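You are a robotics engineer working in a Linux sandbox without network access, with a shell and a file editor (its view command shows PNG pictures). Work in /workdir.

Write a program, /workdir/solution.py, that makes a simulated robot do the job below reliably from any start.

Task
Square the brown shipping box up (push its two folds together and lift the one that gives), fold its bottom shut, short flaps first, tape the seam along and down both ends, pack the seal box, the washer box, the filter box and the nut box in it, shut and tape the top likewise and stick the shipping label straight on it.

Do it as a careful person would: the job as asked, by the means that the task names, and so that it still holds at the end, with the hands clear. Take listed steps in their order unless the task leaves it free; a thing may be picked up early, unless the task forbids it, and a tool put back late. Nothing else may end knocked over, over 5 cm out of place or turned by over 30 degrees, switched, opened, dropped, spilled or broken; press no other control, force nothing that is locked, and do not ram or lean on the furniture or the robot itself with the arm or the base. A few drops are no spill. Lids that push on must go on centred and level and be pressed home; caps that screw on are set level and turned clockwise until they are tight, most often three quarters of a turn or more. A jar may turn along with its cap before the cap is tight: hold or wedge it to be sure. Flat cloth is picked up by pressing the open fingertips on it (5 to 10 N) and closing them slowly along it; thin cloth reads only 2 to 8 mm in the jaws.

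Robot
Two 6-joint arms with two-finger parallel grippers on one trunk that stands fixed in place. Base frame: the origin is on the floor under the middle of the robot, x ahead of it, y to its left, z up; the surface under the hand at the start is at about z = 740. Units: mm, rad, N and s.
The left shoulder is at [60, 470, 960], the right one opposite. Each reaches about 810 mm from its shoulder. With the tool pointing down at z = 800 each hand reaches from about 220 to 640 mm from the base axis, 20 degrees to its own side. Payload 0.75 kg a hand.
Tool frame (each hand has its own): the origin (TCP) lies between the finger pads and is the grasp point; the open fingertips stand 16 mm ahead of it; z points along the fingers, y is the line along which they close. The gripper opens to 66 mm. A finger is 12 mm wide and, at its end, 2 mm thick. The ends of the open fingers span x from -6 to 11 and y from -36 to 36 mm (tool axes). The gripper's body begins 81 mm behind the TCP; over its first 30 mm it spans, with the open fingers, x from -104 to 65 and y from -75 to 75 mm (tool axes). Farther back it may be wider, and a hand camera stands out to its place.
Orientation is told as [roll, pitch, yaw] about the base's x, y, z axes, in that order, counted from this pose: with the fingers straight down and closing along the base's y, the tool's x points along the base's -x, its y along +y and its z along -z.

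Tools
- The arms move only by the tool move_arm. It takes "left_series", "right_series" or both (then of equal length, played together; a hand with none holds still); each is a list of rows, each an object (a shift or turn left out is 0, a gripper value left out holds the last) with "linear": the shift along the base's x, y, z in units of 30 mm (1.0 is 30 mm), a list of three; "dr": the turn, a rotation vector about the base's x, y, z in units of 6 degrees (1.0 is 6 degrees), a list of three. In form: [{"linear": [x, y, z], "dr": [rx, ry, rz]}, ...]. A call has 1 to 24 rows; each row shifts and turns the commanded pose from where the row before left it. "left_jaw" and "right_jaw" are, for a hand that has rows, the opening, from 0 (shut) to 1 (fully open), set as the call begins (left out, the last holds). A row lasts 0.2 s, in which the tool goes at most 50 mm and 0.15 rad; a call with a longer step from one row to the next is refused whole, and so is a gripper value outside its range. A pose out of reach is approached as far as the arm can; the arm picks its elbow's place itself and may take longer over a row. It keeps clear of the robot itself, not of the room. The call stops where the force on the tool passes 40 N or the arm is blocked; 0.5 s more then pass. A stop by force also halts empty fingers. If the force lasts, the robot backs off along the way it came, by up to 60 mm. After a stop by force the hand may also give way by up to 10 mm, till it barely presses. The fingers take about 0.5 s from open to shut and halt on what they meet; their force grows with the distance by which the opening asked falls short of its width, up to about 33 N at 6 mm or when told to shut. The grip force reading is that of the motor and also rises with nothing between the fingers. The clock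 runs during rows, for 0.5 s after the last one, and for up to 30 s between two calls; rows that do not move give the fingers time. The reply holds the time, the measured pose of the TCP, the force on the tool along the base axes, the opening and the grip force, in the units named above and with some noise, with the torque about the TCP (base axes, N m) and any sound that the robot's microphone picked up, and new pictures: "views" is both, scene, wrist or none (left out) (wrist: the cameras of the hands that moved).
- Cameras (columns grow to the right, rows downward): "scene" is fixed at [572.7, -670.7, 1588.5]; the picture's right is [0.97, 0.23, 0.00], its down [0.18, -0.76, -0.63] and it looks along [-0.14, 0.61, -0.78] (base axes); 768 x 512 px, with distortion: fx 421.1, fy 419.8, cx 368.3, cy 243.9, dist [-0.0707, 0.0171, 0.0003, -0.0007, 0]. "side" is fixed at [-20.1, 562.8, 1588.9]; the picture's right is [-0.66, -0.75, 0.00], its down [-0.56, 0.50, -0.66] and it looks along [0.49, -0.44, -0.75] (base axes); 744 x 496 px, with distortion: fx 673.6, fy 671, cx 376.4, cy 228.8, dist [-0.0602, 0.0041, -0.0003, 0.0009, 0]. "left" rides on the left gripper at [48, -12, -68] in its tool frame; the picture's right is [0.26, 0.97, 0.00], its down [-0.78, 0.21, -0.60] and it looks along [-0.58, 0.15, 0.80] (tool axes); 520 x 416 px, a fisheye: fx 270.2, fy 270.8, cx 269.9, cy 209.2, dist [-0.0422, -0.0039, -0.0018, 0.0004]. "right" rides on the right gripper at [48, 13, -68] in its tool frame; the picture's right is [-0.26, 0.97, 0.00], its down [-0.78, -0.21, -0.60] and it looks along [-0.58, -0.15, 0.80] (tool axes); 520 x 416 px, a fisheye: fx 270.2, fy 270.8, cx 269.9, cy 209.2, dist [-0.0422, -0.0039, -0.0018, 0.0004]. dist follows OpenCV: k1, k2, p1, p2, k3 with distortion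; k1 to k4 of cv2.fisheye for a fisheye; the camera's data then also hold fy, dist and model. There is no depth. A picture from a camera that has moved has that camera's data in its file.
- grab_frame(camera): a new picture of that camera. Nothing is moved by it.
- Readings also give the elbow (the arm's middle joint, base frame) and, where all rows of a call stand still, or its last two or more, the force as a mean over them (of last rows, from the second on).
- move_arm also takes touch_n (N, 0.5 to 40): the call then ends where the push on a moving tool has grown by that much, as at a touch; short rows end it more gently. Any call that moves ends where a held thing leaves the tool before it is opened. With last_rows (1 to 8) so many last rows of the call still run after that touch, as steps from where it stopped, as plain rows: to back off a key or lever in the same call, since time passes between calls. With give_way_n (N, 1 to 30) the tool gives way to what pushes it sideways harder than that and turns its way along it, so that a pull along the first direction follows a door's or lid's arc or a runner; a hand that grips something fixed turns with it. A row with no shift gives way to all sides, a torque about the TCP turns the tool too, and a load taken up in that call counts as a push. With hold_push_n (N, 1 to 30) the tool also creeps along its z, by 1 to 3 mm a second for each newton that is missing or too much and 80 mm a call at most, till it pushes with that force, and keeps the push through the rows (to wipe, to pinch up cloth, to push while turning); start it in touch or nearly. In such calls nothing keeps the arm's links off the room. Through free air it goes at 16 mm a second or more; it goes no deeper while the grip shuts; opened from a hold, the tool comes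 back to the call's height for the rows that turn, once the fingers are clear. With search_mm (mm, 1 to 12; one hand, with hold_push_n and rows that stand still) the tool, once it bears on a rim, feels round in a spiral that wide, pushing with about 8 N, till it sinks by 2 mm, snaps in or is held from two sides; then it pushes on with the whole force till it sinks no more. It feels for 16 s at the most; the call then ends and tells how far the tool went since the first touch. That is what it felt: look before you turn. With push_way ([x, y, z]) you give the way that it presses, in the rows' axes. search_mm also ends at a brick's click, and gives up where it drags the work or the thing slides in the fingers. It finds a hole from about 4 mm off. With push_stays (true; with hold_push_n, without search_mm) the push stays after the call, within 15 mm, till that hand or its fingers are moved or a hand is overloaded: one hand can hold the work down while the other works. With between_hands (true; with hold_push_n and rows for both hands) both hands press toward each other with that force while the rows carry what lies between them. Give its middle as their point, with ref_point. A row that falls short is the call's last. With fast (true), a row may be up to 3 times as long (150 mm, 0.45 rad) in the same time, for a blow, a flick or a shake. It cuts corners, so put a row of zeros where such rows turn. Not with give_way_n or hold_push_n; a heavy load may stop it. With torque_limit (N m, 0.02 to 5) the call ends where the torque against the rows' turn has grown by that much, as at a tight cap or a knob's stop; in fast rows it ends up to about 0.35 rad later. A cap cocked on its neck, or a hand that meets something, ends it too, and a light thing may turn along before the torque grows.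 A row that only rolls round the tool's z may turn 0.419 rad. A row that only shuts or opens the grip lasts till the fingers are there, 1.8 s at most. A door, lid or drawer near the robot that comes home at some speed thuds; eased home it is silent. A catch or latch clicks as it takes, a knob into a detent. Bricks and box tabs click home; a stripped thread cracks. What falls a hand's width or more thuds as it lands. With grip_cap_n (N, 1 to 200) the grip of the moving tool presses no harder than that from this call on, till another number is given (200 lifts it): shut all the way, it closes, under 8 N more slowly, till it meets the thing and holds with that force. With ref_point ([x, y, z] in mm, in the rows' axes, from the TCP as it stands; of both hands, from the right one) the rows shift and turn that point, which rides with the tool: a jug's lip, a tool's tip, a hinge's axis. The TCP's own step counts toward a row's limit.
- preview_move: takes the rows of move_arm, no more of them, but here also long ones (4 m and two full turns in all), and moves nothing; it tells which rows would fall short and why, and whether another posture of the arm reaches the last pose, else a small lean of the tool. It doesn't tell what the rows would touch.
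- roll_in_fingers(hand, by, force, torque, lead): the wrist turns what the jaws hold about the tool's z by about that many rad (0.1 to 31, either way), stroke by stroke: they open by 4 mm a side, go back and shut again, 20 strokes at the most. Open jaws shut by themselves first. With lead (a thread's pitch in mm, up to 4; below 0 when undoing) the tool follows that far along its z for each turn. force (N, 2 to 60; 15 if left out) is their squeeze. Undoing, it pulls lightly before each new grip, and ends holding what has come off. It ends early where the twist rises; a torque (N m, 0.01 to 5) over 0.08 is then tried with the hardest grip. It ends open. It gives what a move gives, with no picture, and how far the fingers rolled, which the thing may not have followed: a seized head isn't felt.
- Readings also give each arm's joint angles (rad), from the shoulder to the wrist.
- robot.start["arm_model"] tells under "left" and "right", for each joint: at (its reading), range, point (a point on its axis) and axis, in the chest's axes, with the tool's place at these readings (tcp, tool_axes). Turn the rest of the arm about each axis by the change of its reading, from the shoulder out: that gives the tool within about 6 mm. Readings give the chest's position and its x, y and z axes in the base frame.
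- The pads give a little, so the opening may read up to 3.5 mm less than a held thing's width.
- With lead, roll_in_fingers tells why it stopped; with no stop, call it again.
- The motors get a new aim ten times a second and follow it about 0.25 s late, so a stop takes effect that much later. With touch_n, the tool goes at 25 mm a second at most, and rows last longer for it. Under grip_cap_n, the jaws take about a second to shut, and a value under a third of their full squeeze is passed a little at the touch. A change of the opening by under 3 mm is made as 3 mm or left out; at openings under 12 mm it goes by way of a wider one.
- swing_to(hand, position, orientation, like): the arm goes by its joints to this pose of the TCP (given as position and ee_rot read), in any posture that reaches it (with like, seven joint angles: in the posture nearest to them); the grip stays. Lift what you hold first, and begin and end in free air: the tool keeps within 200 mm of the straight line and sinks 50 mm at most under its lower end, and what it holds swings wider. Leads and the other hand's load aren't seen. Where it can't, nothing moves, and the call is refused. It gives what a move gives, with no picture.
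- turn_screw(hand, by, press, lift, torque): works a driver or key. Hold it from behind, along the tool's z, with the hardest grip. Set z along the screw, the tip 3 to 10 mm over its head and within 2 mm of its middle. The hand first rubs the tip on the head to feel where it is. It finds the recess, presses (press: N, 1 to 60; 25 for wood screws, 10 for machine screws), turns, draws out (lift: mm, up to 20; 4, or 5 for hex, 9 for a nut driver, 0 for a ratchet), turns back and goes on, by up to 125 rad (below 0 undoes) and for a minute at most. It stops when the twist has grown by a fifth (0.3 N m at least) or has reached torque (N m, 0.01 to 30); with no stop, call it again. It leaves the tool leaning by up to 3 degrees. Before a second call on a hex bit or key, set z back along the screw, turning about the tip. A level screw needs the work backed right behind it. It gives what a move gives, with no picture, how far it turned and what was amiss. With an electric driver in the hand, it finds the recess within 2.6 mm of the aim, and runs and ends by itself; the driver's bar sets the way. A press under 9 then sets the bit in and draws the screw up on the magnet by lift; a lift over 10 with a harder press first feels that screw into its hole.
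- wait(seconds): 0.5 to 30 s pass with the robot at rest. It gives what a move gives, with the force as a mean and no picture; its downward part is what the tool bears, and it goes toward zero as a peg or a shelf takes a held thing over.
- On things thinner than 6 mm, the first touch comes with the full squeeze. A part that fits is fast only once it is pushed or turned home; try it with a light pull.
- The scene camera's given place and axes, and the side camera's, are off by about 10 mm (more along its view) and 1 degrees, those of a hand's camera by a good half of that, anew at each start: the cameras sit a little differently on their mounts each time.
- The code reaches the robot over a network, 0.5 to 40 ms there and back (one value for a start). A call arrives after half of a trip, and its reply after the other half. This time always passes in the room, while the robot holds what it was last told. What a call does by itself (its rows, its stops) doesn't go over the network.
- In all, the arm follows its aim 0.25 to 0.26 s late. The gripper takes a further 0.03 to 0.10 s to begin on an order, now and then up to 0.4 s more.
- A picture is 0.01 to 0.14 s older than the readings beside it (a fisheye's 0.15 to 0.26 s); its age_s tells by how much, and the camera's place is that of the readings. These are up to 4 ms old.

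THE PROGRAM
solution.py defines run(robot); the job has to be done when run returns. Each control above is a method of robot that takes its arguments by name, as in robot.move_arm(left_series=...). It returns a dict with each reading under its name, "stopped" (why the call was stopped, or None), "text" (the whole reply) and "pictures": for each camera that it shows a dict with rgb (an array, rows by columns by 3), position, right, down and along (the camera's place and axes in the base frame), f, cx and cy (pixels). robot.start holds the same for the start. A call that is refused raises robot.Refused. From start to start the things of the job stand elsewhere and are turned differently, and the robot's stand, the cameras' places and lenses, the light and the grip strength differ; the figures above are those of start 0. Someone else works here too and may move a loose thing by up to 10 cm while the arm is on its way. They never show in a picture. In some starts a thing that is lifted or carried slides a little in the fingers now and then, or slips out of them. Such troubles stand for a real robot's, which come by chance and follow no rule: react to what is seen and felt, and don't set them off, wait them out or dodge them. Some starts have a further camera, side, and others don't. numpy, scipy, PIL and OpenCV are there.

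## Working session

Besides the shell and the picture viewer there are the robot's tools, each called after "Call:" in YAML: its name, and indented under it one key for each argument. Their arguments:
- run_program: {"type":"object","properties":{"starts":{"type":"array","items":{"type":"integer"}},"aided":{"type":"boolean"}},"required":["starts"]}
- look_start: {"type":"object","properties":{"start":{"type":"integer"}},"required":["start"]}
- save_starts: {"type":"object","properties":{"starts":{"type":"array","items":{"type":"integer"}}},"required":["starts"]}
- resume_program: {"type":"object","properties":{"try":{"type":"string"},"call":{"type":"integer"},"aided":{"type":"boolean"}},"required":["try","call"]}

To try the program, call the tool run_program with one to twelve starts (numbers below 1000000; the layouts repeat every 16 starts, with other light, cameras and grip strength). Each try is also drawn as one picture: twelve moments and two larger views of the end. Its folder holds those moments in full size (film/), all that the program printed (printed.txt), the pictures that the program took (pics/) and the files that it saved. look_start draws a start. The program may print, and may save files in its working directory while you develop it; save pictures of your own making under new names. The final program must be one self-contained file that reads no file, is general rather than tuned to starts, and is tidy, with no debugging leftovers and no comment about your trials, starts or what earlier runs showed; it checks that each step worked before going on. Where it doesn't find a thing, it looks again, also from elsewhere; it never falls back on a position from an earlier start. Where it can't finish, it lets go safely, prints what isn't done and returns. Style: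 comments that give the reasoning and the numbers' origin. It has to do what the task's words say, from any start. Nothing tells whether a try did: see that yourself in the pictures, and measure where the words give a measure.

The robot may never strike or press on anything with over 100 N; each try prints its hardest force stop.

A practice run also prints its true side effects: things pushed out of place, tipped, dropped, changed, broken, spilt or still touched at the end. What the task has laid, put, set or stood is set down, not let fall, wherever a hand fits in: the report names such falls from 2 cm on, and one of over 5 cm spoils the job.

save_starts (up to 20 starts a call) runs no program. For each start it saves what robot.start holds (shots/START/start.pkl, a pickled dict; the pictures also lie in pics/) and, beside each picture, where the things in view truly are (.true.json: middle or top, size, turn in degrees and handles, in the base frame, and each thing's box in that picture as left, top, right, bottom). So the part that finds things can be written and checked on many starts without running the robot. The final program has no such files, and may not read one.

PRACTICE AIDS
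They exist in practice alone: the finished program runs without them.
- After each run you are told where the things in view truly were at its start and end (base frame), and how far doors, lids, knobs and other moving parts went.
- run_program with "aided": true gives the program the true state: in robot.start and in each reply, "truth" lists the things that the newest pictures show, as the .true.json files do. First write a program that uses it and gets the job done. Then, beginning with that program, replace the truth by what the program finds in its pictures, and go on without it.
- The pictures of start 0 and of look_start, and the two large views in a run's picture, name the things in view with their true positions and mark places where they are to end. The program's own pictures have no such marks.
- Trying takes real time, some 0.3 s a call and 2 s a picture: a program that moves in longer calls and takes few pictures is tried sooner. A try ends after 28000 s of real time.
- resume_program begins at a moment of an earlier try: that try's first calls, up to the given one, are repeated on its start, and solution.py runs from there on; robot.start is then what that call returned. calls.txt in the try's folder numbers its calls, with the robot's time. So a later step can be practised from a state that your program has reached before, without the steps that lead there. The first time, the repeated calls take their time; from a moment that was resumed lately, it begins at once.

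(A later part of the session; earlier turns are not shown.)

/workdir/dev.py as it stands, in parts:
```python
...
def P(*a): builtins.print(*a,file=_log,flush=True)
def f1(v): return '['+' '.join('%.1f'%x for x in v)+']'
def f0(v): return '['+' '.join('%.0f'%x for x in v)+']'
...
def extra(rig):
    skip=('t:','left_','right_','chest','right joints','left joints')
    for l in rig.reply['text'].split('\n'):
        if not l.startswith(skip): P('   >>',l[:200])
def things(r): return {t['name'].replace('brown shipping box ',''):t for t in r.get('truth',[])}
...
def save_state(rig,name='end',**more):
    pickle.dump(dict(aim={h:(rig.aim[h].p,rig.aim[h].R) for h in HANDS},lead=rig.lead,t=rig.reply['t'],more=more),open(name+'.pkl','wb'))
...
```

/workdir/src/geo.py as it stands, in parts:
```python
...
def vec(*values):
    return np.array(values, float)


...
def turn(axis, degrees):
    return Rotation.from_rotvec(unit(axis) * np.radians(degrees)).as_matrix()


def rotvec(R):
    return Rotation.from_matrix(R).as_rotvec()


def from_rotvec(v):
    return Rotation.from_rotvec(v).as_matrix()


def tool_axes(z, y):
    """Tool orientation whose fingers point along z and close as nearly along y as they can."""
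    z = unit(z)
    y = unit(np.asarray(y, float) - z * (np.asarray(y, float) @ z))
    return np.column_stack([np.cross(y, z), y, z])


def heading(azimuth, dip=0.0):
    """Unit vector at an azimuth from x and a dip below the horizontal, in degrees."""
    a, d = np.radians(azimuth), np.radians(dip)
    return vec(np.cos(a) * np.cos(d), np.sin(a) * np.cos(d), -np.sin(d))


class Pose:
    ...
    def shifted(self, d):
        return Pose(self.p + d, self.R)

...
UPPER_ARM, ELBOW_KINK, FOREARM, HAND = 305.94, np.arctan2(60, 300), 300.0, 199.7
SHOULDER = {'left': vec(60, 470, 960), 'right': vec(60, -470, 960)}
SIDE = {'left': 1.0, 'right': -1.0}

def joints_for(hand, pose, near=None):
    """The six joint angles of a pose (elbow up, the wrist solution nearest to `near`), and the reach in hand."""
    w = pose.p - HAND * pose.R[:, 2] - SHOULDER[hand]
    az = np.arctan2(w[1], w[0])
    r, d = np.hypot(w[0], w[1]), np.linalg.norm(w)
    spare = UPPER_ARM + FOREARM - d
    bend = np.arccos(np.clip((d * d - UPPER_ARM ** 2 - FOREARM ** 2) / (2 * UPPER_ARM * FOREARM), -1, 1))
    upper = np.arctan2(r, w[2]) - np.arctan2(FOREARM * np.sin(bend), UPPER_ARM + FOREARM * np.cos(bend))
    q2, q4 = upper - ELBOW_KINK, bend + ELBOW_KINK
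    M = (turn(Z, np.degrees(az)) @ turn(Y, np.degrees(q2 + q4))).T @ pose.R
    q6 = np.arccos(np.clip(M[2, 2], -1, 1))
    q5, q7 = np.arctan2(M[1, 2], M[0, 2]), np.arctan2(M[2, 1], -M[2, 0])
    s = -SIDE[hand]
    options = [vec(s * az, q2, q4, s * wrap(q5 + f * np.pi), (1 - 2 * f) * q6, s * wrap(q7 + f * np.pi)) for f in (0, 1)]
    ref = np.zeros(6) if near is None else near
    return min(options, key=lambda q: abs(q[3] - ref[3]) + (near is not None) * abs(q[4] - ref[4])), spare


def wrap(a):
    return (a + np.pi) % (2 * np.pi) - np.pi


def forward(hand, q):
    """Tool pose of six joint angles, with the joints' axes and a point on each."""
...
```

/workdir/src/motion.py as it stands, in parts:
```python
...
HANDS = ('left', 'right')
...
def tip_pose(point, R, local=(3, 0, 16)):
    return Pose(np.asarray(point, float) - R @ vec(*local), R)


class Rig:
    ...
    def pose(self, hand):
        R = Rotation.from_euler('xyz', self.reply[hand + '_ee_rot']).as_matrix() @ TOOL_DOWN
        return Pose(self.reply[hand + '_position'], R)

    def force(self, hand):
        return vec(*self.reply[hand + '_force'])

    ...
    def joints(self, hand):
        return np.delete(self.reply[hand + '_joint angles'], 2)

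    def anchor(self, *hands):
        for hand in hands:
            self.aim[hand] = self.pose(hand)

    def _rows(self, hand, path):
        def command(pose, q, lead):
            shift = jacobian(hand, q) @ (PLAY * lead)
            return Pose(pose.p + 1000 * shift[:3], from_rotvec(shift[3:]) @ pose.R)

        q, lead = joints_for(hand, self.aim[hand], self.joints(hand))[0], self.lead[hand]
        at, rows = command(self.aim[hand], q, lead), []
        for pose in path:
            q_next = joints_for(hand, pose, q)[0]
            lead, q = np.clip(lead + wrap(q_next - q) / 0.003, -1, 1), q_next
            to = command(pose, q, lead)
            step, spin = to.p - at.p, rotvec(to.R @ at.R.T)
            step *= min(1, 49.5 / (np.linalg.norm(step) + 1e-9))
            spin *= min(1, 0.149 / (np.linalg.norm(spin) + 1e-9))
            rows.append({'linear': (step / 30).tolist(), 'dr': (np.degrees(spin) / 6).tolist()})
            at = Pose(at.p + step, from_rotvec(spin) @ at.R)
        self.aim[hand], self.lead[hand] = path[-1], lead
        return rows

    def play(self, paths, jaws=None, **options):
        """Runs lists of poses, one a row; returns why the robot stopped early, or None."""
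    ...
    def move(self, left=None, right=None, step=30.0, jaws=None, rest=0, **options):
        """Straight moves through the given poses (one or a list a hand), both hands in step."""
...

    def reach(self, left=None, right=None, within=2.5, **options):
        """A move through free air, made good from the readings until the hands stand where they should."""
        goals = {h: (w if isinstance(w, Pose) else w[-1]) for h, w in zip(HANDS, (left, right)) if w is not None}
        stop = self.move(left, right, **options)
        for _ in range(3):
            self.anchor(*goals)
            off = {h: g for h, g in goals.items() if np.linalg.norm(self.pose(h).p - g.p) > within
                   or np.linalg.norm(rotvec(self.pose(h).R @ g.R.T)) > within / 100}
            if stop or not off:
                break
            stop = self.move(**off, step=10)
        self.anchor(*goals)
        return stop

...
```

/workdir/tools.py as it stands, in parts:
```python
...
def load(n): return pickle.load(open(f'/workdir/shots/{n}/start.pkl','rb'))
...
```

Call:
run_program:
  starts: [4]
  aided: true

```text
start 4: the program ran to its end; ended at 57 s after 65 calls; force stops 0; side effects: none; picture: runs/014_start4/film.png
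truly, at the start (base frame, mm): brown shipping box middle [410.0, 50.0, 742.0], turned -90.0 degrees; seal box middle [631.0, 421.0, 764.0], turned 150.0 degrees; brown shipping box inside top [365.0, 50.0, 818.0], turned -90.0 degrees; washer box middle [579.0, 336.0, 766.0], turned 145.0 degrees; filter box middle [521.0, 489.0, 763.0], turned 147.0 degrees; nut box middle [468.0, 405.0, 765.0], turned 151.0 degrees; shipping label middle [450.0, -450.0, 821.0], turned -90.0 degrees; brown shipping box back bottom flap middle [321.0, -100.0, 751.0], turned to 0.0 degrees (shut 90.0, open 0.0); brown shipping box back wall middle [410.0, -100.0, 751.0], turned to 178.0 degrees (shut 90.0, open 0.0); brown shipping box front bottom flap middle [321.0, 50.0, 742.0], turned to 0.0 degrees (shut 90.0, open 0.0); brown shipping box left bottom flap middle [325.0, 85.0, 748.0], turned to 0.0 degrees (shut 90.0, open 0.0); brown shipping box back top flap middle [499.0, -100.0, 751.0], turned to 0.0 degrees (shut 90.0, open 0.0); brown shipping box left wall middle [410.0, 85.0, 748.0], turned to 2.0 degrees (shut 90.0, open 0.0); brown shipping box front top flap middle [499.0, 50.0, 742.0], turned to 0.0 degrees (shut 90.0, open 0.0); brown shipping box left top flap middle [495.0, 85.0, 748.0], turned to 0.0 degrees (shut 90.0, open 0.0); red tape gun middle [410.0, -315.0, 775.0], turned 0.0 degrees
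truly, at the end (base frame, mm): brown shipping box middle [410.0, 50.0, 742.0], turned -90.0 degrees; seal box middle [631.0, 421.0, 764.0], turned 150.0 degrees; brown shipping box inside top [365.0, 50.0, 818.0], turned -90.0 degrees; washer box middle [579.0, 336.0, 766.0], turned 145.0 degrees; filter box middle [521.0, 489.0, 763.0], turned 147.0 degrees; nut box middle [468.0, 405.0, 765.0], turned 151.0 degrees; shipping label middle [450.0, -450.0, 821.0], turned -90.0 degrees; brown shipping box front bottom flap middle [321.0, 50.0, 742.0], turned to 0.0 degrees (shut 90.0, open 0.0); brown shipping box left bottom flap middle [325.0, 85.0, 748.0], turned to 0.0 degrees (shut 90.0, open 0.0); brown shipping box left wall middle [410.0, 85.0, 748.0], turned to 2.0 degrees (shut 90.0, open 0.0); brown shipping box back bottom flap middle [321.0, -100.0, 751.0], turned to 0.0 degrees (shut 90.0, open 0.0); brown shipping box back wall middle [410.0, -100.0, 751.0], turned to 178.0 degrees (shut 90.0, open 0.0); brown shipping box front top flap middle [499.0, 50.0, 742.0], turned to 0.0 degrees (shut 90.0, open 0.0); brown shipping box left top flap middle [495.0, 85.0, 748.0], turned to 0.0 degrees (shut 90.0, open 0.0); brown shipping box right bottom flap middle [325.0, -135.0, 744.0], turned to -0.0 degrees (shut 90.0, open 0.0); brown shipping box right wall middle [410.0, -135.0, 744.0], turned to 2.0 degrees (shut 90.0, open 0.0)
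truly, parts that move: brown shipping box back bottom flap turns from 90 (shut) to 0 (open) degrees: 0 at the start, 0 to 0 on the way, 0 at the end; brown shipping box back wall turns from 90 (shut) to 0 (open) degrees: 178 at the start, 178 to 178 on the way, 178 at the end; brown shipping box front bottom flap turns from 90 (shut) to 0 (open) degrees: 0 at the start, 0 to 0 on the way, 0 at the end; brown shipping box left bottom flap turns from 90 (shut) to 0 (open) degrees: 0 at the start, 0 to 0 on the way, 0 at the end; brown shipping box back top flap turns from 90 (shut) to 0 (open) degrees: 0 at the start, 0 to 0 on the way, 0 at the end; brown shipping box left wall turns from 90 (shut) to 0 (open) degrees: 2 at the start, 2 to 2 on the way, 2 at the end; brown shipping box front top flap turns from 90 (shut) to 0 (open) degrees: 0 at the start, 0 to 0 on the way, 0 at the end; brown shipping box left top flap turns from 90 (shut) to 0 (open) degrees: 0 at the start, 0 to 0 on the way, 0 at the end
```

```bash
cd /workdir; ./last
```

```text
== 014_start4  (65 calls)
above L [258.6 43.9 819.3] [1 -2 3] R [327.4 -236.8 846.5] [1 0 2]
   >> right hand out of reach, approached as far as the arm can: row 1 (row 1: joint 6 at its end (1 is at the shoulder); short by 22.0 mm and 0.0 rad)
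      [410.0, 50.0, 742.0] -90.0 0 fb=0.0 lb=0.0 lw=2.0 bb=0.0 bw=178.0 lt=0.0 ft=0.0
touchL L [260.0 43.7 758.7] [-0 0 3] R [326.3 -237.7 845.6] [2 -0 1]
   >> left hand out of reach, approached as far as the arm can: row 16 (row 16: the arm would meet the robot's body; short by 4.0 mm and 0.0 rad)
      [410.0, 50.0, 742.0] -90.0 0 fb=0.0 lb=0.0 lw=2.0 bb=0.0 bw=178.0 lt=0.0 ft=0.0
touchR L [260.0 43.8 758.6] [-1 2 2] R [326.8 -240.1 841.3] [-2 -3 0]
   >> right hand out of reach, approached as far as the arm can: row 2 (row 2: joint 6 at its end (1 is at the shoulder); short by 5.0 mm and 0.0 rad)
      [410.0, 50.0, 742.0] -90.0 0 fb=0.0 lb=0.0 lw=2.0 bb=0.0 bw=178.0 lt=0.0 ft=0.0
hover L [265.6 42.2 762.9] [-1 3 -2] R [328.9 -238.1 849.5] [4 2 -0]
      [410.0, 50.0, 742.0] -90.0 0 fb=0.0 lb=0.0 lw=2.0 bb=0.0 bw=178.0 lt=0.0 ft=0.0
fwd L [270.6 39.7 766.5] [-0 1 2] R [328.9 -238.0 849.7] [4 3 -1]
      [410.0, 50.0, 742.0] -90.0 0 fb=0.0 lb=0.0 lw=2.0 bb=0.0 bw=178.0 lt=0.0 ft=0.0
fwd L [273.3 41.8 764.4] [1 -2 -4] R [328.7 -238.1 849.7] [4 2 -1]
      [410.0, 50.0, 742.0] -90.0 0 fb=0.0 lb=0.0 lw=2.0 bb=0.0 bw=178.0 lt=0.0 ft=0.0
fwd L [278.0 38.9 766.0] [2 -5 0] R [328.6 -238.1 849.7] [3 4 -0]
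      [410.0, 50.0, 742.0] -90.0 0 fb=0.0 lb=0.0 lw=2.0 bb=0.0 bw=178.0 lt=0.0 ft=0.0
fwd L [279.8 40.7 762.4] [3 -9 -4] R [328.4 -238.1 849.8] [2 2 -1]
      [410.0, 50.0, 742.0] -90.0 0 fb=0.0 lb=0.0 lw=2.0 bb=0.0 bw=178.0 lt=0.0 ft=0.0
fwd L [285.8 41.8 763.7] [2 -6 -2] R [328.3 -238.1 849.8] [3 1 -1]
      [410.0, 50.0, 742.0] -90.0 0 fb=0.0 lb=0.0 lw=2.0 bb=0.0 bw=178.0 lt=0.0 ft=0.0
fwd L [290.8 39.8 766.5] [-3 8 2] R [328.4 -238.1 850.1] [3 1 -0]
      [410.0, 50.0, 742.0] -90.0 0 fb=0.0 lb=0.0 lw=2.0 bb=0.0 bw=178.0 lt=0.0 ft=0.0
fwd L [294.3 38.9 765.1] [0 -3 2] R [328.3 -238.1 850.1] [2 2 -1]
      [410.0, 50.0, 742.0] -90.0 0 fb=0.0 lb=0.0 lw=2.0 bb=0.0 bw=178.0 lt=0.0 ft=0.0
fwd L [299.0 39.3 765.2] [-1 2 -4] R [328.3 -238.1 850.2] [2 2 -0]
      [410.0, 50.0, 742.0] -90.0 0 fb=0.0 lb=0.0 lw=2.0 bb=0.0 bw=178.0 lt=0.0 ft=0.0
fwd L [301.8 40.7 765.6] [2 -4 0] R [328.2 -238.1 850.3] [3 0 -0]
      [410.0, 50.0, 742.0] -90.0 0 fb=0.0 lb=0.0 lw=2.0 bb=0.0 bw=178.0 lt=0.0 ft=0.0 bt=0.0
fwd L [306.6 40.1 766.2] [-2 7 2] R [328.2 -238.1 850.3] [2 1 -1]
      [410.0, 50.0, 742.0] -90.0 0 fb=0.0 lb=0.0 lw=2.0 bb=0.0 bw=178.0 lt=0.0 ft=0.0 bt=0.0
fwd L [310.3 41.3 763.6] [3 -9 -4] R [328.1 -238.0 850.4] [2 2 0]
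      [410.0, 50.0, 742.0] -90.0 0 fb=0.0 lb=0.0 lw=2.0 bb=0.0 bw=178.0 lt=0.0 ft=0.0 bt=0.0
fwd L [314.0 42.6 764.7] [-4 8 2] R [328.0 -238.0 850.5] [2 1 -1]
      [410.0, 50.0, 742.0] -90.0 0 fb=0.0 lb=0.0 lw=2.0 bb=0.0 bw=178.0 lt=0.0 ft=0.0 bt=0.0
press L [313.6 41.5 754.0] [-3 6 3] R [328.0 -238.0 850.5] [2 1 -0]
      [410.0, 50.0, 742.0] -90.0 0 fb=0.0 lb=0.0 lw=2.0 bb=0.0 bw=178.0 lt=0.0 ft=0.0 bt=0.0
hoverR L [313.8 40.3 753.7] [-1 6 3] R [328.5 -237.8 850.6] [2 1 1]
   >> right hand out of reach, approached as far as the arm can: row 1 (row 1: joint 6 at its end (1 is at the shoulder); short by 7.0 mm and 0.0 rad)
      [410.0, 50.0, 742.0] -90.0 0 fb=0.0 lb=0.0 lw=2.0 bb=0.0 bw=178.0 ft=0.0 lt=0.0 bt=0.0
in L [313.8 40.2 753.7] [-3 5 3] R [328.7 -234.5 849.9] [-4 -5 0]
   >> right hand out of reach, approached as far as the arm can: row 2 (row 2: joint 6 at its end (1 is at the shoulder); short by 5.0 mm and 0.017 rad)
      [410.0, 50.0, 742.0] -90.0 0 fb=0.0 lb=0.0 lw=2.0 bb=0.0 bw=178.0 ft=0.0 lt=0.0 bt=0.0
in L [313.8 40.1 753.7] [-1 5 4] R [329.2 -227.7 849.2] [-4 -6 1]
   >> right hand out of reach, approached as far as the arm can: row 3 (row 3: joint 6 at its end (1 is at the shoulder); short by 5.0 mm and 0.017 rad)
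      [410.0, 50.0, 742.0] -90.0 0 fb=0.0 lb=0.0 lw=2.0 bb=0.0 bw=178.0 ft=0.0 lt=0.0 bt=0.0
in L [313.9 40.0 753.6] [-1 4 3] R [328.7 -218.0 848.2] [-4 -4 2]
   >> right hand out of reach, approached as far as the arm can: row 3 (row 3: joint 6 at its end (1 is at the shoulder); short by 6.0 mm and 0.017 rad)
      [410.0, 50.0, 742.0] -90.0 0 fb=0.0 lb=0.0 lw=2.0 bb=0.0 bw=178.0 ft=0.0 lt=0.0 bt=0.0
in L [313.9 40.0 753.6] [-0 5 2] R [329.2 -213.7 847.9] [-4 -5 2]
   >> right hand out of reach, approached as far as the arm can: row 2 (row 2: joint 6 at its end (1 is at the shoulder); short by 5.0 mm and 0.017 rad)
      [410.0, 50.0, 742.0] -90.0 0 fb=0.0 lb=0.0 lw=2.0 bb=0.0 bw=178.0 ft=0.0 lt=0.0 bt=0.0
lift3 L [313.9 39.9 753.6] [-1 4 3] R [330.4 -199.8 852.4] [-4 -5 2]
      [410.0, 50.0, 742.0] -90.0 0 fb=0.0 lb=0.0 lw=2.0 bb=0.0 rb=-0.0 bw=178.0 ft=0.0 lt=0.0 rw=2.0
lift6 L [313.9 39.8 753.5] [-2 4 2] R [331.5 -198.6 858.0] [-0 0 -1]
      [410.0, 50.0, 742.0] -90.0 0 fb=0.0 lb=0.0 lw=2.0 bb=0.0 rb=-0.0 bw=178.0 ft=0.0 lt=0.0 rw=2.0
lift10 L [313.7 39.7 753.5] [-2 4 2] R [330.4 -195.9 868.0] [-1 1 -2]
      [410.0, 50.0, 742.0] -90.0 0 fb=0.0 lb=0.0 lw=2.0 bb=0.0 bw=178.0 rb=-0.0 ft=0.0 lt=0.0 rw=2.0
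lift15 L [313.7 39.7 753.5] [-1 4 3] R [330.0 -194.4 879.5] [-0 1 -4]
      [410.0, 50.0, 742.0] -90.0 0 fb=0.0 lb=0.0 lw=2.0 bb=0.0 bw=178.0 ft=0.0 lt=0.0 rb=-0.0 rw=2.0
lift20 L [313.7 39.6 753.4] [-1 3 2] R [331.0 -191.7 891.2] [-2 -1 -5]
      [410.0, 50.0, 742.0] -90.0 0 fb=0.0 lb=0.0 lw=2.0 bb=0.0 bw=178.0 ft=0.0 lt=0.0 rb=-0.0 rw=2.0
lift25 L [313.7 39.6 753.4] [-2 3 2] R [330.3 -187.3 901.6] [1 -0 -4]
      [410.0, 50.0, 742.0] -90.0 0 fb=0.0 lb=0.0 lw=2.0 bb=0.0 bw=178.0 ft=0.0 lt=0.0 rb=-0.0 rw=2.0
```

```bash
cd /workdir; cat >> src/geo.py <<'E'


JOINT_LOW, JOINT_HIGH = vec(-3.05, -1.815, 0.035, -3.05, -1.83, -3.05), vec(3.05, 1.222, 3.107, 3.05, 2.2, 3.05)
E
cat >> dev.py <<'E'
def spat(az,dip,sgn,w=66):
    z=heading(az,dip); up=heading(az,dip-90)
    return tool_axes(z,sgn*up), vec(2,-sgn*(w/2+1),16)
def boxpts(x0,x1,y0,y1,z0,z1): return [(x,y,z) for x in (x0,(x0+x1)/2,x1) for y in (y0,(y0+y1)/2,y1) for z in (z0,z1)]
BODY=np.array(boxpts(-20,20,-75,75,-107,-81)+boxpts(-32,22,-28,28,-140,-107)+boxpts(-30,30,-30,30,-230,-140)+boxpts(-30,30,-30,30,-200,-170)+boxpts(-110,-55,-25,25,-145,-98)+boxpts(42,66,-25,25,-92,-66),float)
def feas(hand,pose,near=None):
    q,sp=joints_for(hand,pose,near)
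    W=pose@BODY
    plat=np.min(np.maximum(W[:,0]-170,W[:,2]-833))
    return 'q '+' '.join('%.2f'%v for v in q)+' lim %.2f spare %.0f plat %.0f low %.0f'%(min((q-JOINT_LOW).min(),(JOINT_HIGH-q).min()),sp,plat,W[:,2].min()-740)
def rep(rig,tag,loc={}):
    P(tag,' '.join('%s %s F%s'%(h[0].upper(),f1(rig.pose(h)@loc[h]),f0(rig.force(h))) for h in loc)); extra(rig); bx(rig)
def bx(rig):
    T=things(rig.reply); b=T.get('brown shipping box',{})
    P('     ',b.get('centre'),b.get('yaw'),b.get('tilt'),' '.join('%s=%.0f'%(k[0]+k.split()[1][0],T[k]['now']) for k in sorted(T,key=lambda k:(k.split()+[''])[1]+k) if 'now' in T[k] and (abs(T[k]['now'])>.5)))
E
./py -c "
from dev import *
for z in (850,741):
  for az,dip,s in ((50,48,-1),(50,48,1),(50,60,1),(70,50,1),(70,50,-1),(90,50,1)):
    R,l=spat(az,dip,s); print('R',z,az,dip,s,feas('right',tip_pose([330,-235,z],R,l)))
  for az,dip,s in ((0,62,1),(0,62,-1),(-40,55,1),(-40,55,-1),(-25,60,-1)):
    R,l=spat(az,dip,s); print('L',z,az,dip,s,feas('left',tip_pose([262,40,z],R,l)))
"; python3 -c "
import pickle;s=pickle.load(open('/workdir/shots/4/start.pkl','rb'));print([j['range'] for j in s['arm_model']['right']['joints']] if 'joints' in s['arm_model']['right'] else s['arm_model']['right'])"
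```

```text
R 850 50 48 -1 q 0.65 -0.04 2.48 -1.44 -0.15 -0.30 lim 0.62 spare 355 plat 81 low 155
R 850 50 48 1 q 0.63 -0.04 2.48 -1.47 -0.16 2.86 lim 0.19 spare 354 plat 81 low 155
R 850 50 60 1 q 0.67 0.01 2.32 0.33 0.32 1.07 lim 0.79 spare 310 plat 92 low 174
R 850 70 50 1 q 0.50 0.02 2.39 1.21 0.47 -0.20 lim 0.72 spare 329 plat 86 low 158
R 850 70 50 -1 q 0.51 0.01 2.40 1.22 0.46 2.95 lim 0.10 spare 331 plat 102 low 158
R 850 90 50 1 q 0.42 0.10 2.27 1.04 0.75 -0.37 lim 0.83 spare 298 plat 96 low 158
L 850 0 62 1 q 1.28 0.47 1.61 -0.57 0.99 0.00 lim 0.76 spare 144 plat 83 low 176
L 850 0 62 -1 q 1.27 0.46 1.63 -0.57 0.99 -3.14 lim -0.09 spare 148 plat 83 low 176
L 850 -40 55 1 q 1.24 0.32 1.89 -0.69 0.49 -0.49 lim 0.90 spare 205 plat 73 low 166
L 850 -40 55 -1 q 1.23 0.31 1.90 -0.69 0.48 2.65 lim 0.40 spare 207 plat 73 low 166
L 850 -25 60 -1 q 1.25 0.37 1.78 -0.59 0.71 2.79 lim 0.26 spare 179 plat 81 low 174
R 741 50 48 -1 q 0.65 0.39 2.51 -0.32 -0.50 -1.46 lim 0.59 spare 363 plat 29 low 46
R 741 50 48 1 q 0.63 0.39 2.51 -0.34 -0.50 1.69 lim 0.60 spare 362 plat 60 low 46
R 741 50 60 1 q 0.67 0.36 2.37 -0.78 -0.15 2.17 lim 0.73 spare 324 plat 81 low 65
R 741 70 50 1 q 0.50 0.40 2.42 -1.09 -0.50 2.02 lim 0.69 spare 338 plat 78 low 49
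R 741 70 50 -1 q 0.51 0.40 2.43 -1.07 -0.50 -1.14 lim 0.68 spare 340 plat 32 low 49
R 741 90 50 1 q 0.42 0.44 2.30 1.48 0.63 -0.93 lim 0.78 spare 306 plat 96 low 49
L 741 0 62 1 q 1.28 0.68 1.66 -0.69 0.78 0.20 lim 0.54 spare 154 plat -2 low 67
L 741 0 62 -1 q 1.27 0.67 1.68 -0.70 0.77 -2.93 lim 0.12 spare 158 plat -2 low 67
L 741 -40 55 1 q 1.24 0.58 1.93 -1.28 0.31 0.15 lim 0.65 spare 214 plat -2 low 57
L 741 -40 55 -1 q 1.23 0.57 1.94 -1.30 0.31 -2.98 lim 0.07 spare 216 plat 1 low 57
L 741 -25 60 -1 q 1.25 0.61 1.82 -0.87 0.49 3.12 lim -0.07 spare 189 plat -4 low 65
{'at': [0.96028, 0.53425, 0.0, 1.05156, 0.0014, 1.58127, 0.95173], 'range': [[-3.05433, 3.05433], [-1.81514, 1.22173], [0.0, 0.0], [0.03491, 3.10669], [-3.05433, 3.05433], [-1.8326, 2.19911], [-3.05433, 3.05433]], 'point': [[60.0, -470.0, -48.1], [60.0, -470.0, 0.0], [60.0, -470.0, 0.0], [177.0, -302.9, 227.9], [291.6, -139.0, 224.9], [348.9, -57.1, 223.4], [347.3, -59.2, 118.7]], 'axis': [[0.0, 0.0, 1.0], [-0.8193, 0.5733, 0.0], [0.0, 0.0, 0.0], [-0.8193, 0.5733, 0.0], [0.5733, 0.8192, -0.015], [-0.8193, 0.5733, 0.0014], [-0.0158, -0.0201, -0.9997]], 'slides': [False, False, False, False, False, False, False], 'tcp': [345.9, -61.1, 23.7], 'tool_axes': [[-0.9999, -0.0076, 0.0151], [-0.0079, 0.9998, -0.02], [-0.015, -0.0201, -0.9997]]}
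```

```bash
cd /workdir; python3 - <<'E'
import re
s=open('src/geo.py').read()
a=s.index('def joints_for'); b=s.index('def wrap')
s=s[:a]+'''def joints_for(hand, pose):
    """The six joint angles of a pose (elbow up, wrist bent downward as at the start), and the reach to spare."""
    w = pose.p - HAND * pose.R[:, 2] - SHOULDER[hand]
    az = np.arctan2(w[1], w[0])
    r, d = np.hypot(w[0], w[1]), np.linalg.norm(w)
    bend = np.arccos(np.clip((d * d - UPPER_ARM ** 2 - FOREARM ** 2) / (2 * UPPER_ARM * FOREARM), -1, 1))
    upper = np.arctan2(r, w[2]) - np.arctan2(FOREARM * np.sin(bend), UPPER_ARM + FOREARM * np.cos(bend))
    M = (from_rotvec(Z * az) @ from_rotvec(Y * (upper + bend))).T @ pose.R
    s = -SIDE[hand]
    q = vec(s * az, upper - ELBOW_KINK, bend + ELBOW_KINK, s * np.arctan2(M[1, 2], M[0, 2]),
            np.arccos(np.clip(M[2, 2], -1, 1)), s * np.arctan2(M[2, 1], -M[2, 0]))
    return q, UPPER_ARM + FOREARM - d


'''+s[b:]
s=s.replace("vec(-3.05, -1.815, 0.035, -3.05, -1.83, -3.05)","vec(-3.05, -1.815, 0.035, -3.05, 0.2, -3.05)")
open('src/geo.py','w').write(s)
s=open('src/motion.py').read()
s=s.replace("joints_for(hand, self.aim[hand], self.joints(hand))","joints_for(hand, self.aim[hand])").replace("joints_for(hand, pose, q)","joints_for(hand, pose)")
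s=s.replace('''    def reach(self''','''    def travel(self, left=None, right=None, jaws=None, **options):
        """A move through free air with the joints turning evenly, which keeps the wrists from stretching straight."""
        ways = {h: ([w] if isinstance(w, Pose) else list(w)) for h, w in zip(HANDS, (left, right)) if w is not None}
        paths = {}
        for hand, way in ways.items():
            q = [joints_for(hand, pose)[0] for pose in [self.aim[hand]] + way]
            path = []
            for a, b in zip(q, q[1:]):
                fine = [forward(hand, a + (b - a) * s)[0] for s in np.linspace(0, 1, 9)]
                need = max(max(np.linalg.norm(v.p - u.p) / 42, np.linalg.norm(rotvec(v.R @ u.R.T)) / 0.13)
                           for u, v in zip(fine, fine[1:]))
                n = max(1, int(np.ceil(max(8 * need, np.abs(b - a).max() / 0.2))))
                path += [forward(hand, a + (b - a) * (i + 1) / n)[0] for i in range(n)]
            paths[hand] = path
        return self.play(paths, jaws, **options)

    def reach(self''')
open('src/motion.py','w').write(s)
s=open('dev.py').read()
s=s.replace("joints_for(hand,pose,near)","joints_for(hand,pose)")
open('dev.py','w').write(s)
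E
./py -c "
from dev import *
for z in (850,741):
  for az,dip,s in ((90,55,1),(100,60,1),(90,62,1)):
    R,l=spat(az,dip,s); print('R',z,az,dip,s,feas('right',tip_pose([330,-225,z],R,l)))
  for az,dip,s in ((-60,62,1),(-40,70,1),(-65,55,1),(-20,72,1)):
    R,l=spat(az,dip,s); print('L',z,az,dip,s,feas('left',tip_pose([268,40,z],R,l)))
"; grep -c . runs/014_start4/calls.txt; head -5 runs/014_start4/calls.txt | cut -c1-300
```

```text
R 850 90 55 1 q 0.50 0.11 2.22 0.89 0.70 -0.17 lim 0.50 spare 284 plat 96 low 166
R 850 100 60 1 q 0.53 0.15 2.13 0.71 0.80 -0.13 lim 0.60 spare 262 plat 103 low 174
R 850 90 62 1 q 0.57 0.12 2.16 0.66 0.70 0.09 lim 0.50 spare 269 plat 96 low 176
L 850 -60 62 1 q 1.14 0.34 1.82 -0.09 0.50 -1.41 lim 0.30 spare 188 plat 83 low 176
L 850 -40 70 1 q 1.16 0.42 1.65 -0.22 0.77 -0.97 lim 0.57 spare 153 plat 94 low 187
L 850 -65 55 1 q 1.12 0.29 1.93 0.02 0.30 -1.60 lim 0.10 spare 215 plat 73 low 166
L 850 -20 72 1 q 1.18 0.46 1.58 -0.29 0.91 -0.58 lim 0.71 spare 139 plat 97 low 190
R 741 90 55 1 q 0.50 0.43 2.26 1.36 0.54 -0.74 lim 0.34 spare 295 plat 96 low 57
R 741 100 60 1 q 0.53 0.44 2.18 1.04 0.58 -0.55 lim 0.38 spare 274 plat 95 low 65
R 741 90 62 1 q 0.57 0.42 2.21 1.09 0.46 -0.41 lim 0.26 spare 283 plat 96 low 67
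L 741 -60 62 1 q 1.14 0.58 1.87 -0.20 0.21 -1.29 lim 0.01 spare 199 plat 13 low 67
L 741 -40 70 1 q 1.16 0.64 1.71 -0.32 0.50 -0.84 lim 0.30 spare 165 plat 18 low 78
L 741 -65 55 1 q 1.12 0.56 1.97 1.51 0.01 -3.09 lim -0.19 spare 223 plat 7 low 57
L 741 -20 72 1 q 1.18 0.67 1.64 -0.38 0.65 -0.46 lim 0.45 spare 151 plat 18 low 81
65
1 5.1 s move_arm
2 5.8 s move_arm
3 5.8 s grab_frame
4 9.6 s move_arm
5 10.5 s move_arm
```

```bash
cd /workdir; cat > solution.py <<'E'
import sys
sys.path.insert(0,'/workdir')
from dev import *
def run(robot):
    rig=Rig(robot)
    RL,lL=spat(-20,72,1); RR,lR=spat(95,58,1)
    tl=lambda: rig.pose('left')@lL
    tr=lambda: rig.pose('right')@lR
    L={'left':lL}; Rr={'right':lR}; B={**L,**Rr}
    rig.travel(left=tip_pose([270,40,850],RL,lL),right=tip_pose([320,-230,850],RR,lR))
    rig.reach(left=tip_pose([270,40,765],RL,lL),right=tip_pose([320,-230,765],RR,lR)); rep(rig,'above',B)
    robot.grab_frame(camera='side')
    rig.move(left=tip_pose([270,40,715],RL,lL),step=4,touch_n=8); rep(rig,'touchL',L); zl=tl()[2]
    rig.anchor('left')
    rig.move(right=tip_pose([320,-230,715],RR,lR),step=4,touch_n=8); rep(rig,'touchR',Rr); zr=tr()[2]
    rig.anchor('right')
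    rig.reach(left=tip_pose([270,40,zl+15],RL,lL),right=tip_pose([320,-230,zr+15],RR,lR));
    x=270
    for k in range(8):
        x+=5
        rig.reach(left=tip_pose([x,40,zl+7],RL,lL),within=1.5,step=5); rep(rig,'fwd',L)
        if things(rig.reply)['brown shipping box']['centre'][0]>414: break
    rig.move(left=rig.aim['left'].shifted(-12*Z),step=4); rep(rig,'press',L)
    robot.grab_frame(camera='left')
    for y in (-220,-210,-203):
        rig.reach(right=tip_pose([320,y,zr+2],RR,lR),within=1.5,step=5); rep(rig,'in',Rr)
    robot.grab_frame(camera='right')
    for th in (3,6,10,15,20,25):
        a=np.radians(th)
        rig.move(right=tip_pose([320,-60-138*np.cos(a),zr+2+140*np.sin(a)],RR,lR),step=5); rep(rig,'lift%d'%th,B)
    robot.grab_frame(camera='scene');robot.grab_frame(camera='side')
    save_state(rig,zl=zl,zr=zr)
E
```

```text
(no output)
```

Call:
run_program:
  starts: [4]
  aided: true

```text
start 4: the program ran to its end; ended at 35 s after 37 calls; force stops 0; side effects: ct carton left bottom is still touched; ct carton right bottom is still touched; ct carton front bottom is still touched; picture: runs/015_start4/film.png
truly, at the start (base frame, mm): brown shipping box middle [410.0, 50.0, 742.0], turned -90.0 degrees; seal box middle [631.0, 421.0, 764.0], turned 150.0 degrees; brown shipping box inside top [365.0, 50.0, 818.0], turned -90.0 degrees; washer box middle [579.0, 336.0, 766.0], turned 145.0 degrees; filter box middle [521.0, 489.0, 763.0], turned 147.0 degrees; nut box middle [468.0, 405.0, 765.0], turned 151.0 degrees; shipping label middle [450.0, -450.0, 821.0], turned -90.0 degrees; brown shipping box back bottom flap middle [321.0, -100.0, 751.0], turned to 0.0 degrees (shut 90.0, open 0.0); brown shipping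 box back wall middle [410.0, -100.0, 751.0], turned to 178.0 degrees (shut 90.0, open 0.0); brown shipping box front bottom flap middle [321.0, 50.0, 742.0], turned to 0.0 degrees (shut 90.0, open 0.0); brown shipping box left bottom flap middle [325.0, 85.0, 748.0], turned to 0.0 degrees (shut 90.0, open 0.0); brown shipping box back top flap middle [499.0, -100.0, 751.0], turned to 0.0 degrees (shut 90.0, open 0.0); brown shipping box left wall middle [410.0, 85.0, 748.0], turned to 2.0 degrees (shut 90.0, open 0.0); brown shipping box front top flap middle [499.0, 50.0, 742.0], turned to 0.0 degrees (shut 90.0, open 0.0); brown shipping box left top flap middle [495.0, 85.0, 748.0], turned to 0.0 degrees (shut 90.0, open 0.0); red tape gun middle [410.0, -315.0, 775.0], turned 0.0 degrees
truly, at the end (base frame, mm): brown shipping box middle [425.0, 48.0, 750.0], turned -92.0 degrees; seal box middle [631.0, 421.0, 764.0], turned 150.0 degrees; brown shipping box inside top [382.0, 55.0, 828.0], turned -92.0 degrees; washer box middle [579.0, 336.0, 766.0], turned 145.0 degrees; filter box middle [521.0, 489.0, 763.0], turned 147.0 degrees; nut box middle [468.0, 405.0, 765.0], turned 151.0 degrees; shipping label middle [450.0, -450.0, 821.0], turned -90.0 degrees; brown shipping box front bottom flap middle [336.0, 52.0, 750.0], turned to -3.9 degrees (shut 90.0, open 0.0); brown shipping box left bottom flap middle [342.0, 87.0, 759.0], turned to 4.2 degrees (shut 90.0, open 0.0); brown shipping box right bottom flap middle [334.0, -131.0, 779.0], turned to 10.6 degrees (shut 90.0, open 0.0); brown shipping box back bottom flap middle [332.0, -95.0, 788.0], turned to -10.5 degrees (shut 90.0, open 0.0); brown shipping box left wall middle [426.0, 85.0, 759.0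], turned to 5.5 degrees (shut 90.0, open 0.0); brown shipping box right wall middle [418.0, -136.0, 770.0], turned to 5.5 degrees (shut 90.0, open 0.0); brown shipping box back wall middle [420.0, -99.0, 779.0], turned to 174.5 degrees (shut 90.0, open 0.0); red tape gun middle [410.0, -315.0, 775.0], turned 0.0 degrees; brown shipping box front top flap middle [514.0, 45.0, 749.0], turned to 1.4 degrees (shut 90.0, open 0.0)
truly, parts that move: brown shipping box back bottom flap turns from 90 (shut) to 0 (open) degrees: 0 at the start, -10.6 to 0 on the way, -10.5 at the end; brown shipping box back wall turns from 90 (shut) to 0 (open) degrees: 178 at the start, 173.3 to 178 on the way, 174.5 at the end; brown shipping box front bottom flap turns from 90 (shut) to 0 (open) degrees: 0 at the start, -3.9 to 0 on the way, -3.9 at the end; brown shipping box left bottom flap turns from 90 (shut) to 0 (open) degrees: 0 at the start, 0 to 4.2 on the way, 4.2 at the end; brown shipping box back top flap turns from 90 (shut) to 0 (open) degrees: 0 at the start, 0 to 0 on the way, 0 at the end; brown shipping box left wall turns from 90 (shut) to 0 (open) degrees: 2 at the start, 2 to 6.7 on the way, 5.5 at the end; brown shipping box front top flap turns from 90 (shut) to 0 (open) degrees: 0 at the start, 0 to 1.4 on the way, 1.4 at the end; brown shipping box left top flap turns from 90 (shut) to 0 (open) degrees: 0 at the start, 0 to 0 on the way, 0 at the end
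```

```bash
cd /workdir; ./last
```

```text
== 015_start4  (37 calls)
above L [268.5 43.2 763.9] F[-0 2 -5] R [319.2 -232.1 763.8] F[6 3 -4]
      [410.0, 50.0, 742.0] -90.0 0 bw=178 lw=2
touchL L [269.4 38.8 740.8] F[-0 -3 1]
   >> stopped in row 10 (left hand): the force on the tool changed by as much as was asked; the commanded pose now lies on the row's line, as far along as the tool got
      [410.0, 50.0, 742.0] -90.0 0 bw=178 lw=2
touchR R [317.9 -232.7 742.2] F[1 -1 1]
   >> stopped in row 7 (right hand): the force on the tool changed by as much as was asked; the commanded pose now lies on the row's line, as far along as the tool got
      [410.0, 50.0, 742.0] -90.0 0 bw=178 lw=2
fwd L [273.3 37.9 747.8] F[-3 5 0]
      [410.0, 50.0, 742.0] -90.0 0 bw=178 lw=2
fwd L [280.5 39.3 749.0] F[-4 7 2]
      [410.0, 50.0, 742.0] -90.0 0 bw=178 lw=2
fwd L [284.5 40.5 748.5] F[-5 8 2]
      [412.0, 50.0, 742.0] -91.0 0 bw=178 lw=2
fwd L [289.6 39.7 746.6] F[-5 8 2]
      [417.0, 48.0, 742.0] -91.0 0 bw=178 lw=2
press L [293.3 35.2 744.0] F[-6 11 15]
      [420.0, 45.0, 742.0] -91.0 0 bw=178 lw=2
in R [319.9 -218.5 744.3] F[-6 -3 3]
      [421.0, 44.0, 742.0] -91.0 0 bw=178 lw=2
in R [319.9 -210.7 743.3] F[-5 -4 -1]
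      [421.0, 44.0, 742.0] -91.0 0 bw=178 lw=2
in R [324.8 -207.1 743.6] F[-0 -17 -4]
      [423.0, 47.0, 742.0] -91.0 0 bw=178 lw=2
lift3 L [296.7 38.1 743.6] F[-5 10 17] R [324.7 -205.4 747.6] F[3 -19 -6]
      [423.0, 48.0, 742.0] -91.0 0 bw=176 lw=4 rw=4
lift6 L [297.3 38.6 743.7] F[-4 8 18] R [324.9 -204.2 754.8] F[3 -20 -7]
      [424.0, 49.0, 742.0] -91.0 0 rb=1 bw=173 lw=7 rw=7
lift10 L [297.7 38.5 744.1] F[-5 9 18] R [323.2 -203.3 760.2] F[4 -16 -14]
      [424.0, 48.0, 742.0] -91.0 0 bb=-6 fb=-1 lb=1 rb=6 bw=173 lw=7 rw=7
lift15 L [298.2 38.4 746.1] F[-7 12 21] R [320.8 -202.3 768.7] F[4 -18 -17]
      [424.0, 48.0, 745.0] -92.0 1 bb=-8 fb=-2 lb=3 rb=8 ft=1 bw=174 lw=6 rw=6
lift20 L [298.4 38.7 749.0] F[-9 15 25] R [321.4 -201.4 778.3] F[4 -20 -17]
      [425.0, 48.0, 748.0] -92.0 3 bb=-9 fb=-3 lb=3 rb=9 ft=1 bw=174 lw=6 rw=6
lift25 L [298.8 38.7 751.7] F[-9 17 30] R [321.8 -200.4 787.6] F[4 -22 -18]
      [425.0, 48.0, 750.0] -92.0 4 bb=-10 fb=-4 lb=4 rb=11 ft=1 bw=174 lw=6 rw=6
```

```bash
cd /workdir; cat > solution.py <<'E'
import sys
sys.path.insert(0,'/workdir')
from dev import *
def run(robot):
    rig=Rig(robot)
    # slide the box 35 mm away by pressing near the left fold
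    R0=tool_axes(heading(-50,75),heading(40)); l0=vec(3,0,16)
    rig.travel(left=tip_pose([400,125,800],R0,l0))
    rig.move(left=tip_pose([400,125,715],R0,l0),step=6,touch_n=8); rep(rig,'top',{'left':l0})
    rig.move(left=rig.aim['left'].shifted(-4*Z),step=4)
    rig.move(left=rig.aim['left'].shifted(vec(40,20,0)),step=8); rep(rig,'slid',{'left':l0})
    rig.move(left=rig.aim['left'].shifted(60*Z)); rig.anchor('left')
    robot.grab_frame(camera='side'); rep(rig,'free',{'left':l0})
    b=things(rig.reply)['brown shipping box']; F=Pose([b['centre'][0],b['centre'][1],0],turn(Z,b['yaw']+90)); a0=b['yaw']+90
    RL,lL=spat(a0-10,55,1); RR,lR=spat(a0+95,58,1)
    tl=lambda: rig.pose('left')@lL
    tr=lambda: rig.pose('right')@lR
    L={'left':lL}; Rr={'right':lR}; B={**L,**Rr}
    PL=lambda *p: tip_pose(F@vec(*p),RL,lL)
    PR=lambda *p: tip_pose(F@vec(*p),RR,lR)
    rig.travel(left=PL(-142,20,850),right=PR(-70,-280,850))
    rig.reach(left=PL(-142,20,765),right=PR(-70,-280,765)); rep(rig,'above',B)
    rig.move(left=PL(-142,20,715),step=4,touch_n=8); zl=tl()[2]
    rig.anchor('left')
    rig.move(right=PR(-70,-280,715),step=4,touch_n=8); rep(rig,'touch',B); zr=tr()[2]
    rig.anchor('right')
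    rig.reach(left=PL(-138,20,zl+12),right=PR(-70,-275,zr+12));
    for x in (-130,-122,-116):
        rig.reach(left=PL(x,20,zl+6),within=1.5,step=5); rep(rig,'fwd',L)
    rig.move(left=rig.aim['left'].shifted(-10*Z),step=4); rep(rig,'press',L)
    b=things(rig.reply)['brown shipping box']; F=Pose([b['centre'][0],b['centre'][1],0],turn(Z,b['yaw']+90))
    for y in (-268,-258):
        rig.reach(right=PR(-70,y,zr+2),within=1.5,step=5); rep(rig,'in',Rr)
    for th in (4,8,12,16,20):
        a=np.radians(th)
        rig.move(right=PR(-70,-110-145*np.cos(a),zr+2+145*np.sin(a)),step=5); rep(rig,'lift%d'%th,B)
    robot.grab_frame(camera='side')
    rig.move(left=rig.aim['left'].shifted(vec(-30,0,10)),step=5); rep(rig,'leftoff',B)
    rig.move(right=rig.aim['right'].shifted(vec(0,-30,0)),step=5); rep(rig,'rightoff',B)
    robot.wait(seconds=3); robot.grab_frame(camera='side');rig.move(right=rig.aim['right'].shifted(vec(0,0,40))); rep(rig,'later',B)
    save_state(rig,zl=zl,zr=zr)
E
```

```text
(no output)
```

Call:
run_program:
  starts: [4]
  aided: true

```text
start 4: the program ran to its end; ended at 45 s after 39 calls; force stops 0; side effects: none; picture: runs/016_start4/film.png
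truly, at the start (base frame, mm): brown shipping box middle [410.0, 50.0, 742.0], turned -90.0 degrees; seal box middle [631.0, 421.0, 764.0], turned 150.0 degrees; brown shipping box inside top [365.0, 50.0, 818.0], turned -90.0 degrees; washer box middle [579.0, 336.0, 766.0], turned 145.0 degrees; filter box middle [521.0, 489.0, 763.0], turned 147.0 degrees; nut box middle [468.0, 405.0, 765.0], turned 151.0 degrees; shipping label middle [450.0, -450.0, 821.0], turned -90.0 degrees; brown shipping box back bottom flap middle [321.0, -100.0, 751.0], turned to 0.0 degrees (shut 90.0, open 0.0); brown shipping box back wall middle [410.0, -100.0, 751.0], turned to 178.0 degrees (shut 90.0, open 0.0); brown shipping box front bottom flap middle [321.0, 50.0, 742.0], turned to 0.0 degrees (shut 90.0, open 0.0); brown shipping box left bottom flap middle [325.0, 85.0, 748.0], turned to 0.0 degrees (shut 90.0, open 0.0); brown shipping box back top flap middle [499.0, -100.0, 751.0], turned to 0.0 degrees (shut 90.0, open 0.0); brown shipping box left wall middle [410.0, 85.0, 748.0], turned to 2.0 degrees (shut 90.0, open 0.0); brown shipping box front top flap middle [499.0, 50.0, 742.0], turned to 0.0 degrees (shut 90.0, open 0.0); brown shipping box left top flap middle [495.0, 85.0, 748.0], turned to 0.0 degrees (shut 90.0, open 0.0); red tape gun middle [410.0, -315.0, 775.0], turned 0.0 degrees
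truly, at the end (base frame, mm): brown shipping box middle [440.0, 67.0, 742.0], turned -99.0 degrees; seal box middle [631.0, 421.0, 764.0], turned 150.0 degrees; brown shipping box inside top [395.0, 74.0, 818.0], turned -99.0 degrees; washer box middle [579.0, 336.0, 766.0], turned 145.0 degrees; filter box middle [521.0, 489.0, 763.0], turned 147.0 degrees; nut box middle [468.0, 405.0, 765.0], turned 151.0 degrees; shipping label middle [450.0, -450.0, 821.0], turned -90.0 degrees; brown shipping box front bottom flap middle [352.0, 80.0, 742.0], turned to 0.1 degrees (shut 90.0, open 0.0); brown shipping box left bottom flap middle [361.0, 114.0, 748.0], turned to 0.3 degrees (shut 90.0, open 0.0); brown shipping box left wall middle [445.0, 102.0, 748.0], turned to 2.0 degrees (shut 90.0, open 0.0); brown shipping box right bottom flap middle [328.0, -103.0, 745.0], turned to 0.4 degrees (shut 90.0, open 0.0); brown shipping box right wall middle [412.0, -116.0, 744.0], turned to 2.0 degrees (shut 90.0, open 0.0); brown shipping box back bottom flap middle [329.0, -68.0, 751.0], turned to -0.0 degrees (shut 90.0, open 0.0); brown shipping box back wall middle [417.0, -81.0, 751.0], turned to 178.0 degrees (shut 90.0, open 0.0); red tape gun middle [410.0, -315.0, 775.0], turned 0.0 degrees; brown shipping box right top flap middle [496.0, -129.0, 744.0], turned to -0.0 degrees (shut 90.0, open 0.0)
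truly, parts that move: brown shipping box back bottom flap turns from 90 (shut) to 0 (open) degrees: 0 at the start, 0 to 0 on the way, -0 at the end; brown shipping box back wall turns from 90 (shut) to 0 (open) degrees: 178 at the start, 160.8 to 178 on the way, 178 at the end; brown shipping box front bottom flap turns from 90 (shut) to 0 (open) degrees: 0 at the start, -0.3 to 0.1 on the way, 0.1 at the end; brown shipping box left bottom flap turns from 90 (shut) to 0 (open) degrees: 0 at the start, 0 to 0.4 on the way, 0.3 at the end; brown shipping box back top flap turns from 90 (shut) to 0 (open) degrees: 0 at the start, 0 to 0 on the way, 0 at the end; brown shipping box left wall turns from 90 (shut) to 0 (open) degrees: 2 at the start, 2 to 19.2 on the way, 2 at the end; brown shipping box front top flap turns from 90 (shut) to 0 (open) degrees: 0 at the start, 0 to 0.1 on the way, 0.1 at the end; brown shipping box left top flap turns from 90 (shut) to 0 (open) degrees: 0 at the start, 0 to 0 on the way, 0 at the end
```

```bash
cd /workdir; ./last
```

```text
== 016_start4  (39 calls)
top L [397.2 127.0 750.2] F[1 -1 1]
   >> stopped in row 11 (left hand): the force on the tool changed by as much as was asked; the commanded pose now lies on the row's line, as far along as the tool got
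      [412.0, 48.0, 742.0] -90.0 0 bw=178 lw=2
slid L [432.7 141.3 749.8] F[-8 3 6]
      [435.0, 59.0, 742.0] -96.0 0 bw=178 lw=2
free L [437.8 149.1 802.3] F[-1 2 -4]
      [435.0, 61.0, 742.0] -97.0 0 bw=178 lw=2
above L [294.9 99.0 764.0] F[-2 6 2] R [332.1 -207.0 764.6] F[-6 -2 3]
      [435.0, 61.0, 742.0] -97.0 0 bw=178 lw=2
touch L [295.2 94.0 740.9] F[-1 -1 2] R [333.3 -206.5 742.3] F[0 1 0]
   >> stopped in row 9 (right hand): the force on the tool changed by as much as was asked; the commanded pose now lies on the row's line, as far along as the tool got
      [435.0, 61.0, 742.0] -97.0 0 bw=178 lw=2
fwd L [309.7 96.9 746.7] F[-4 6 3]
      [436.0, 60.0, 742.0] -97.0 0 bw=178 lw=2
fwd L [316.2 95.1 746.8] F[-2 4 3]
      [441.0, 57.0, 742.0] -98.0 0 bw=178 lw=2
fwd L [322.8 93.9 748.2] F[2 -8 -4]
      [446.0, 55.0, 742.0] -100.0 0 bw=178 lw=2
press L [323.2 92.9 743.7] F[-4 4 10]
      [447.0, 54.0, 742.0] -101.0 0 bw=178 lw=2
in R [327.3 -194.0 744.7] F[-2 -1 -2]
      [448.0, 54.0, 742.0] -101.0 0 bw=178 lw=2
in R [330.3 -186.3 744.5] F[-5 -6 4]
      [448.0, 54.0, 742.0] -101.0 0 bw=178 lw=2
lift4 L [323.7 92.6 743.7] F[-4 6 10] R [329.5 -185.3 752.2] F[-0 -3 -7]
      [448.0, 54.0, 742.0] -101.0 0 bw=175 lw=5
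lift8 L [323.8 92.6 743.7] F[-4 5 10] R [329.5 -184.6 762.9] F[-0 -3 -6]
      [448.0, 54.0, 742.0] -101.0 0 bw=171 lw=9
lift12 L [323.8 92.5 743.7] F[-3 5 10] R [329.8 -183.0 771.3] F[-0 -3 -7]
      [448.0, 54.0, 742.0] -101.0 0 bw=168 lw=12
lift16 L [324.0 92.7 743.7] F[-3 5 10] R [330.4 -181.5 779.2] F[0 -4 -8]
      [448.0, 54.0, 742.0] -101.0 0 bw=165 lw=15
lift20 L [324.1 92.7 743.7] F[-4 5 10] R [331.4 -178.6 789.0] F[-0 -5 -7]
      [448.0, 54.0, 742.0] -101.0 0 bw=161 lw=19
leftoff L [293.9 96.5 748.6] F[3 -6 -5] R [330.6 -174.0 792.3] F[-1 -1 -5]
      [440.0, 67.0, 742.0] -99.0 0 bw=178 lw=2
rightoff L [293.8 96.8 748.7] F[3 -6 -5] R [327.8 -203.1 792.9] F[6 5 -4]
      [440.0, 67.0, 742.0] -99.0 0 bw=178 lw=2
later L [293.5 97.1 749.0] F[3 -4 -4] R [330.3 -204.0 833.3] F[-2 -0 -5]
      [440.0, 67.0, 742.0] -99.0 0 bw=178 lw=2
```

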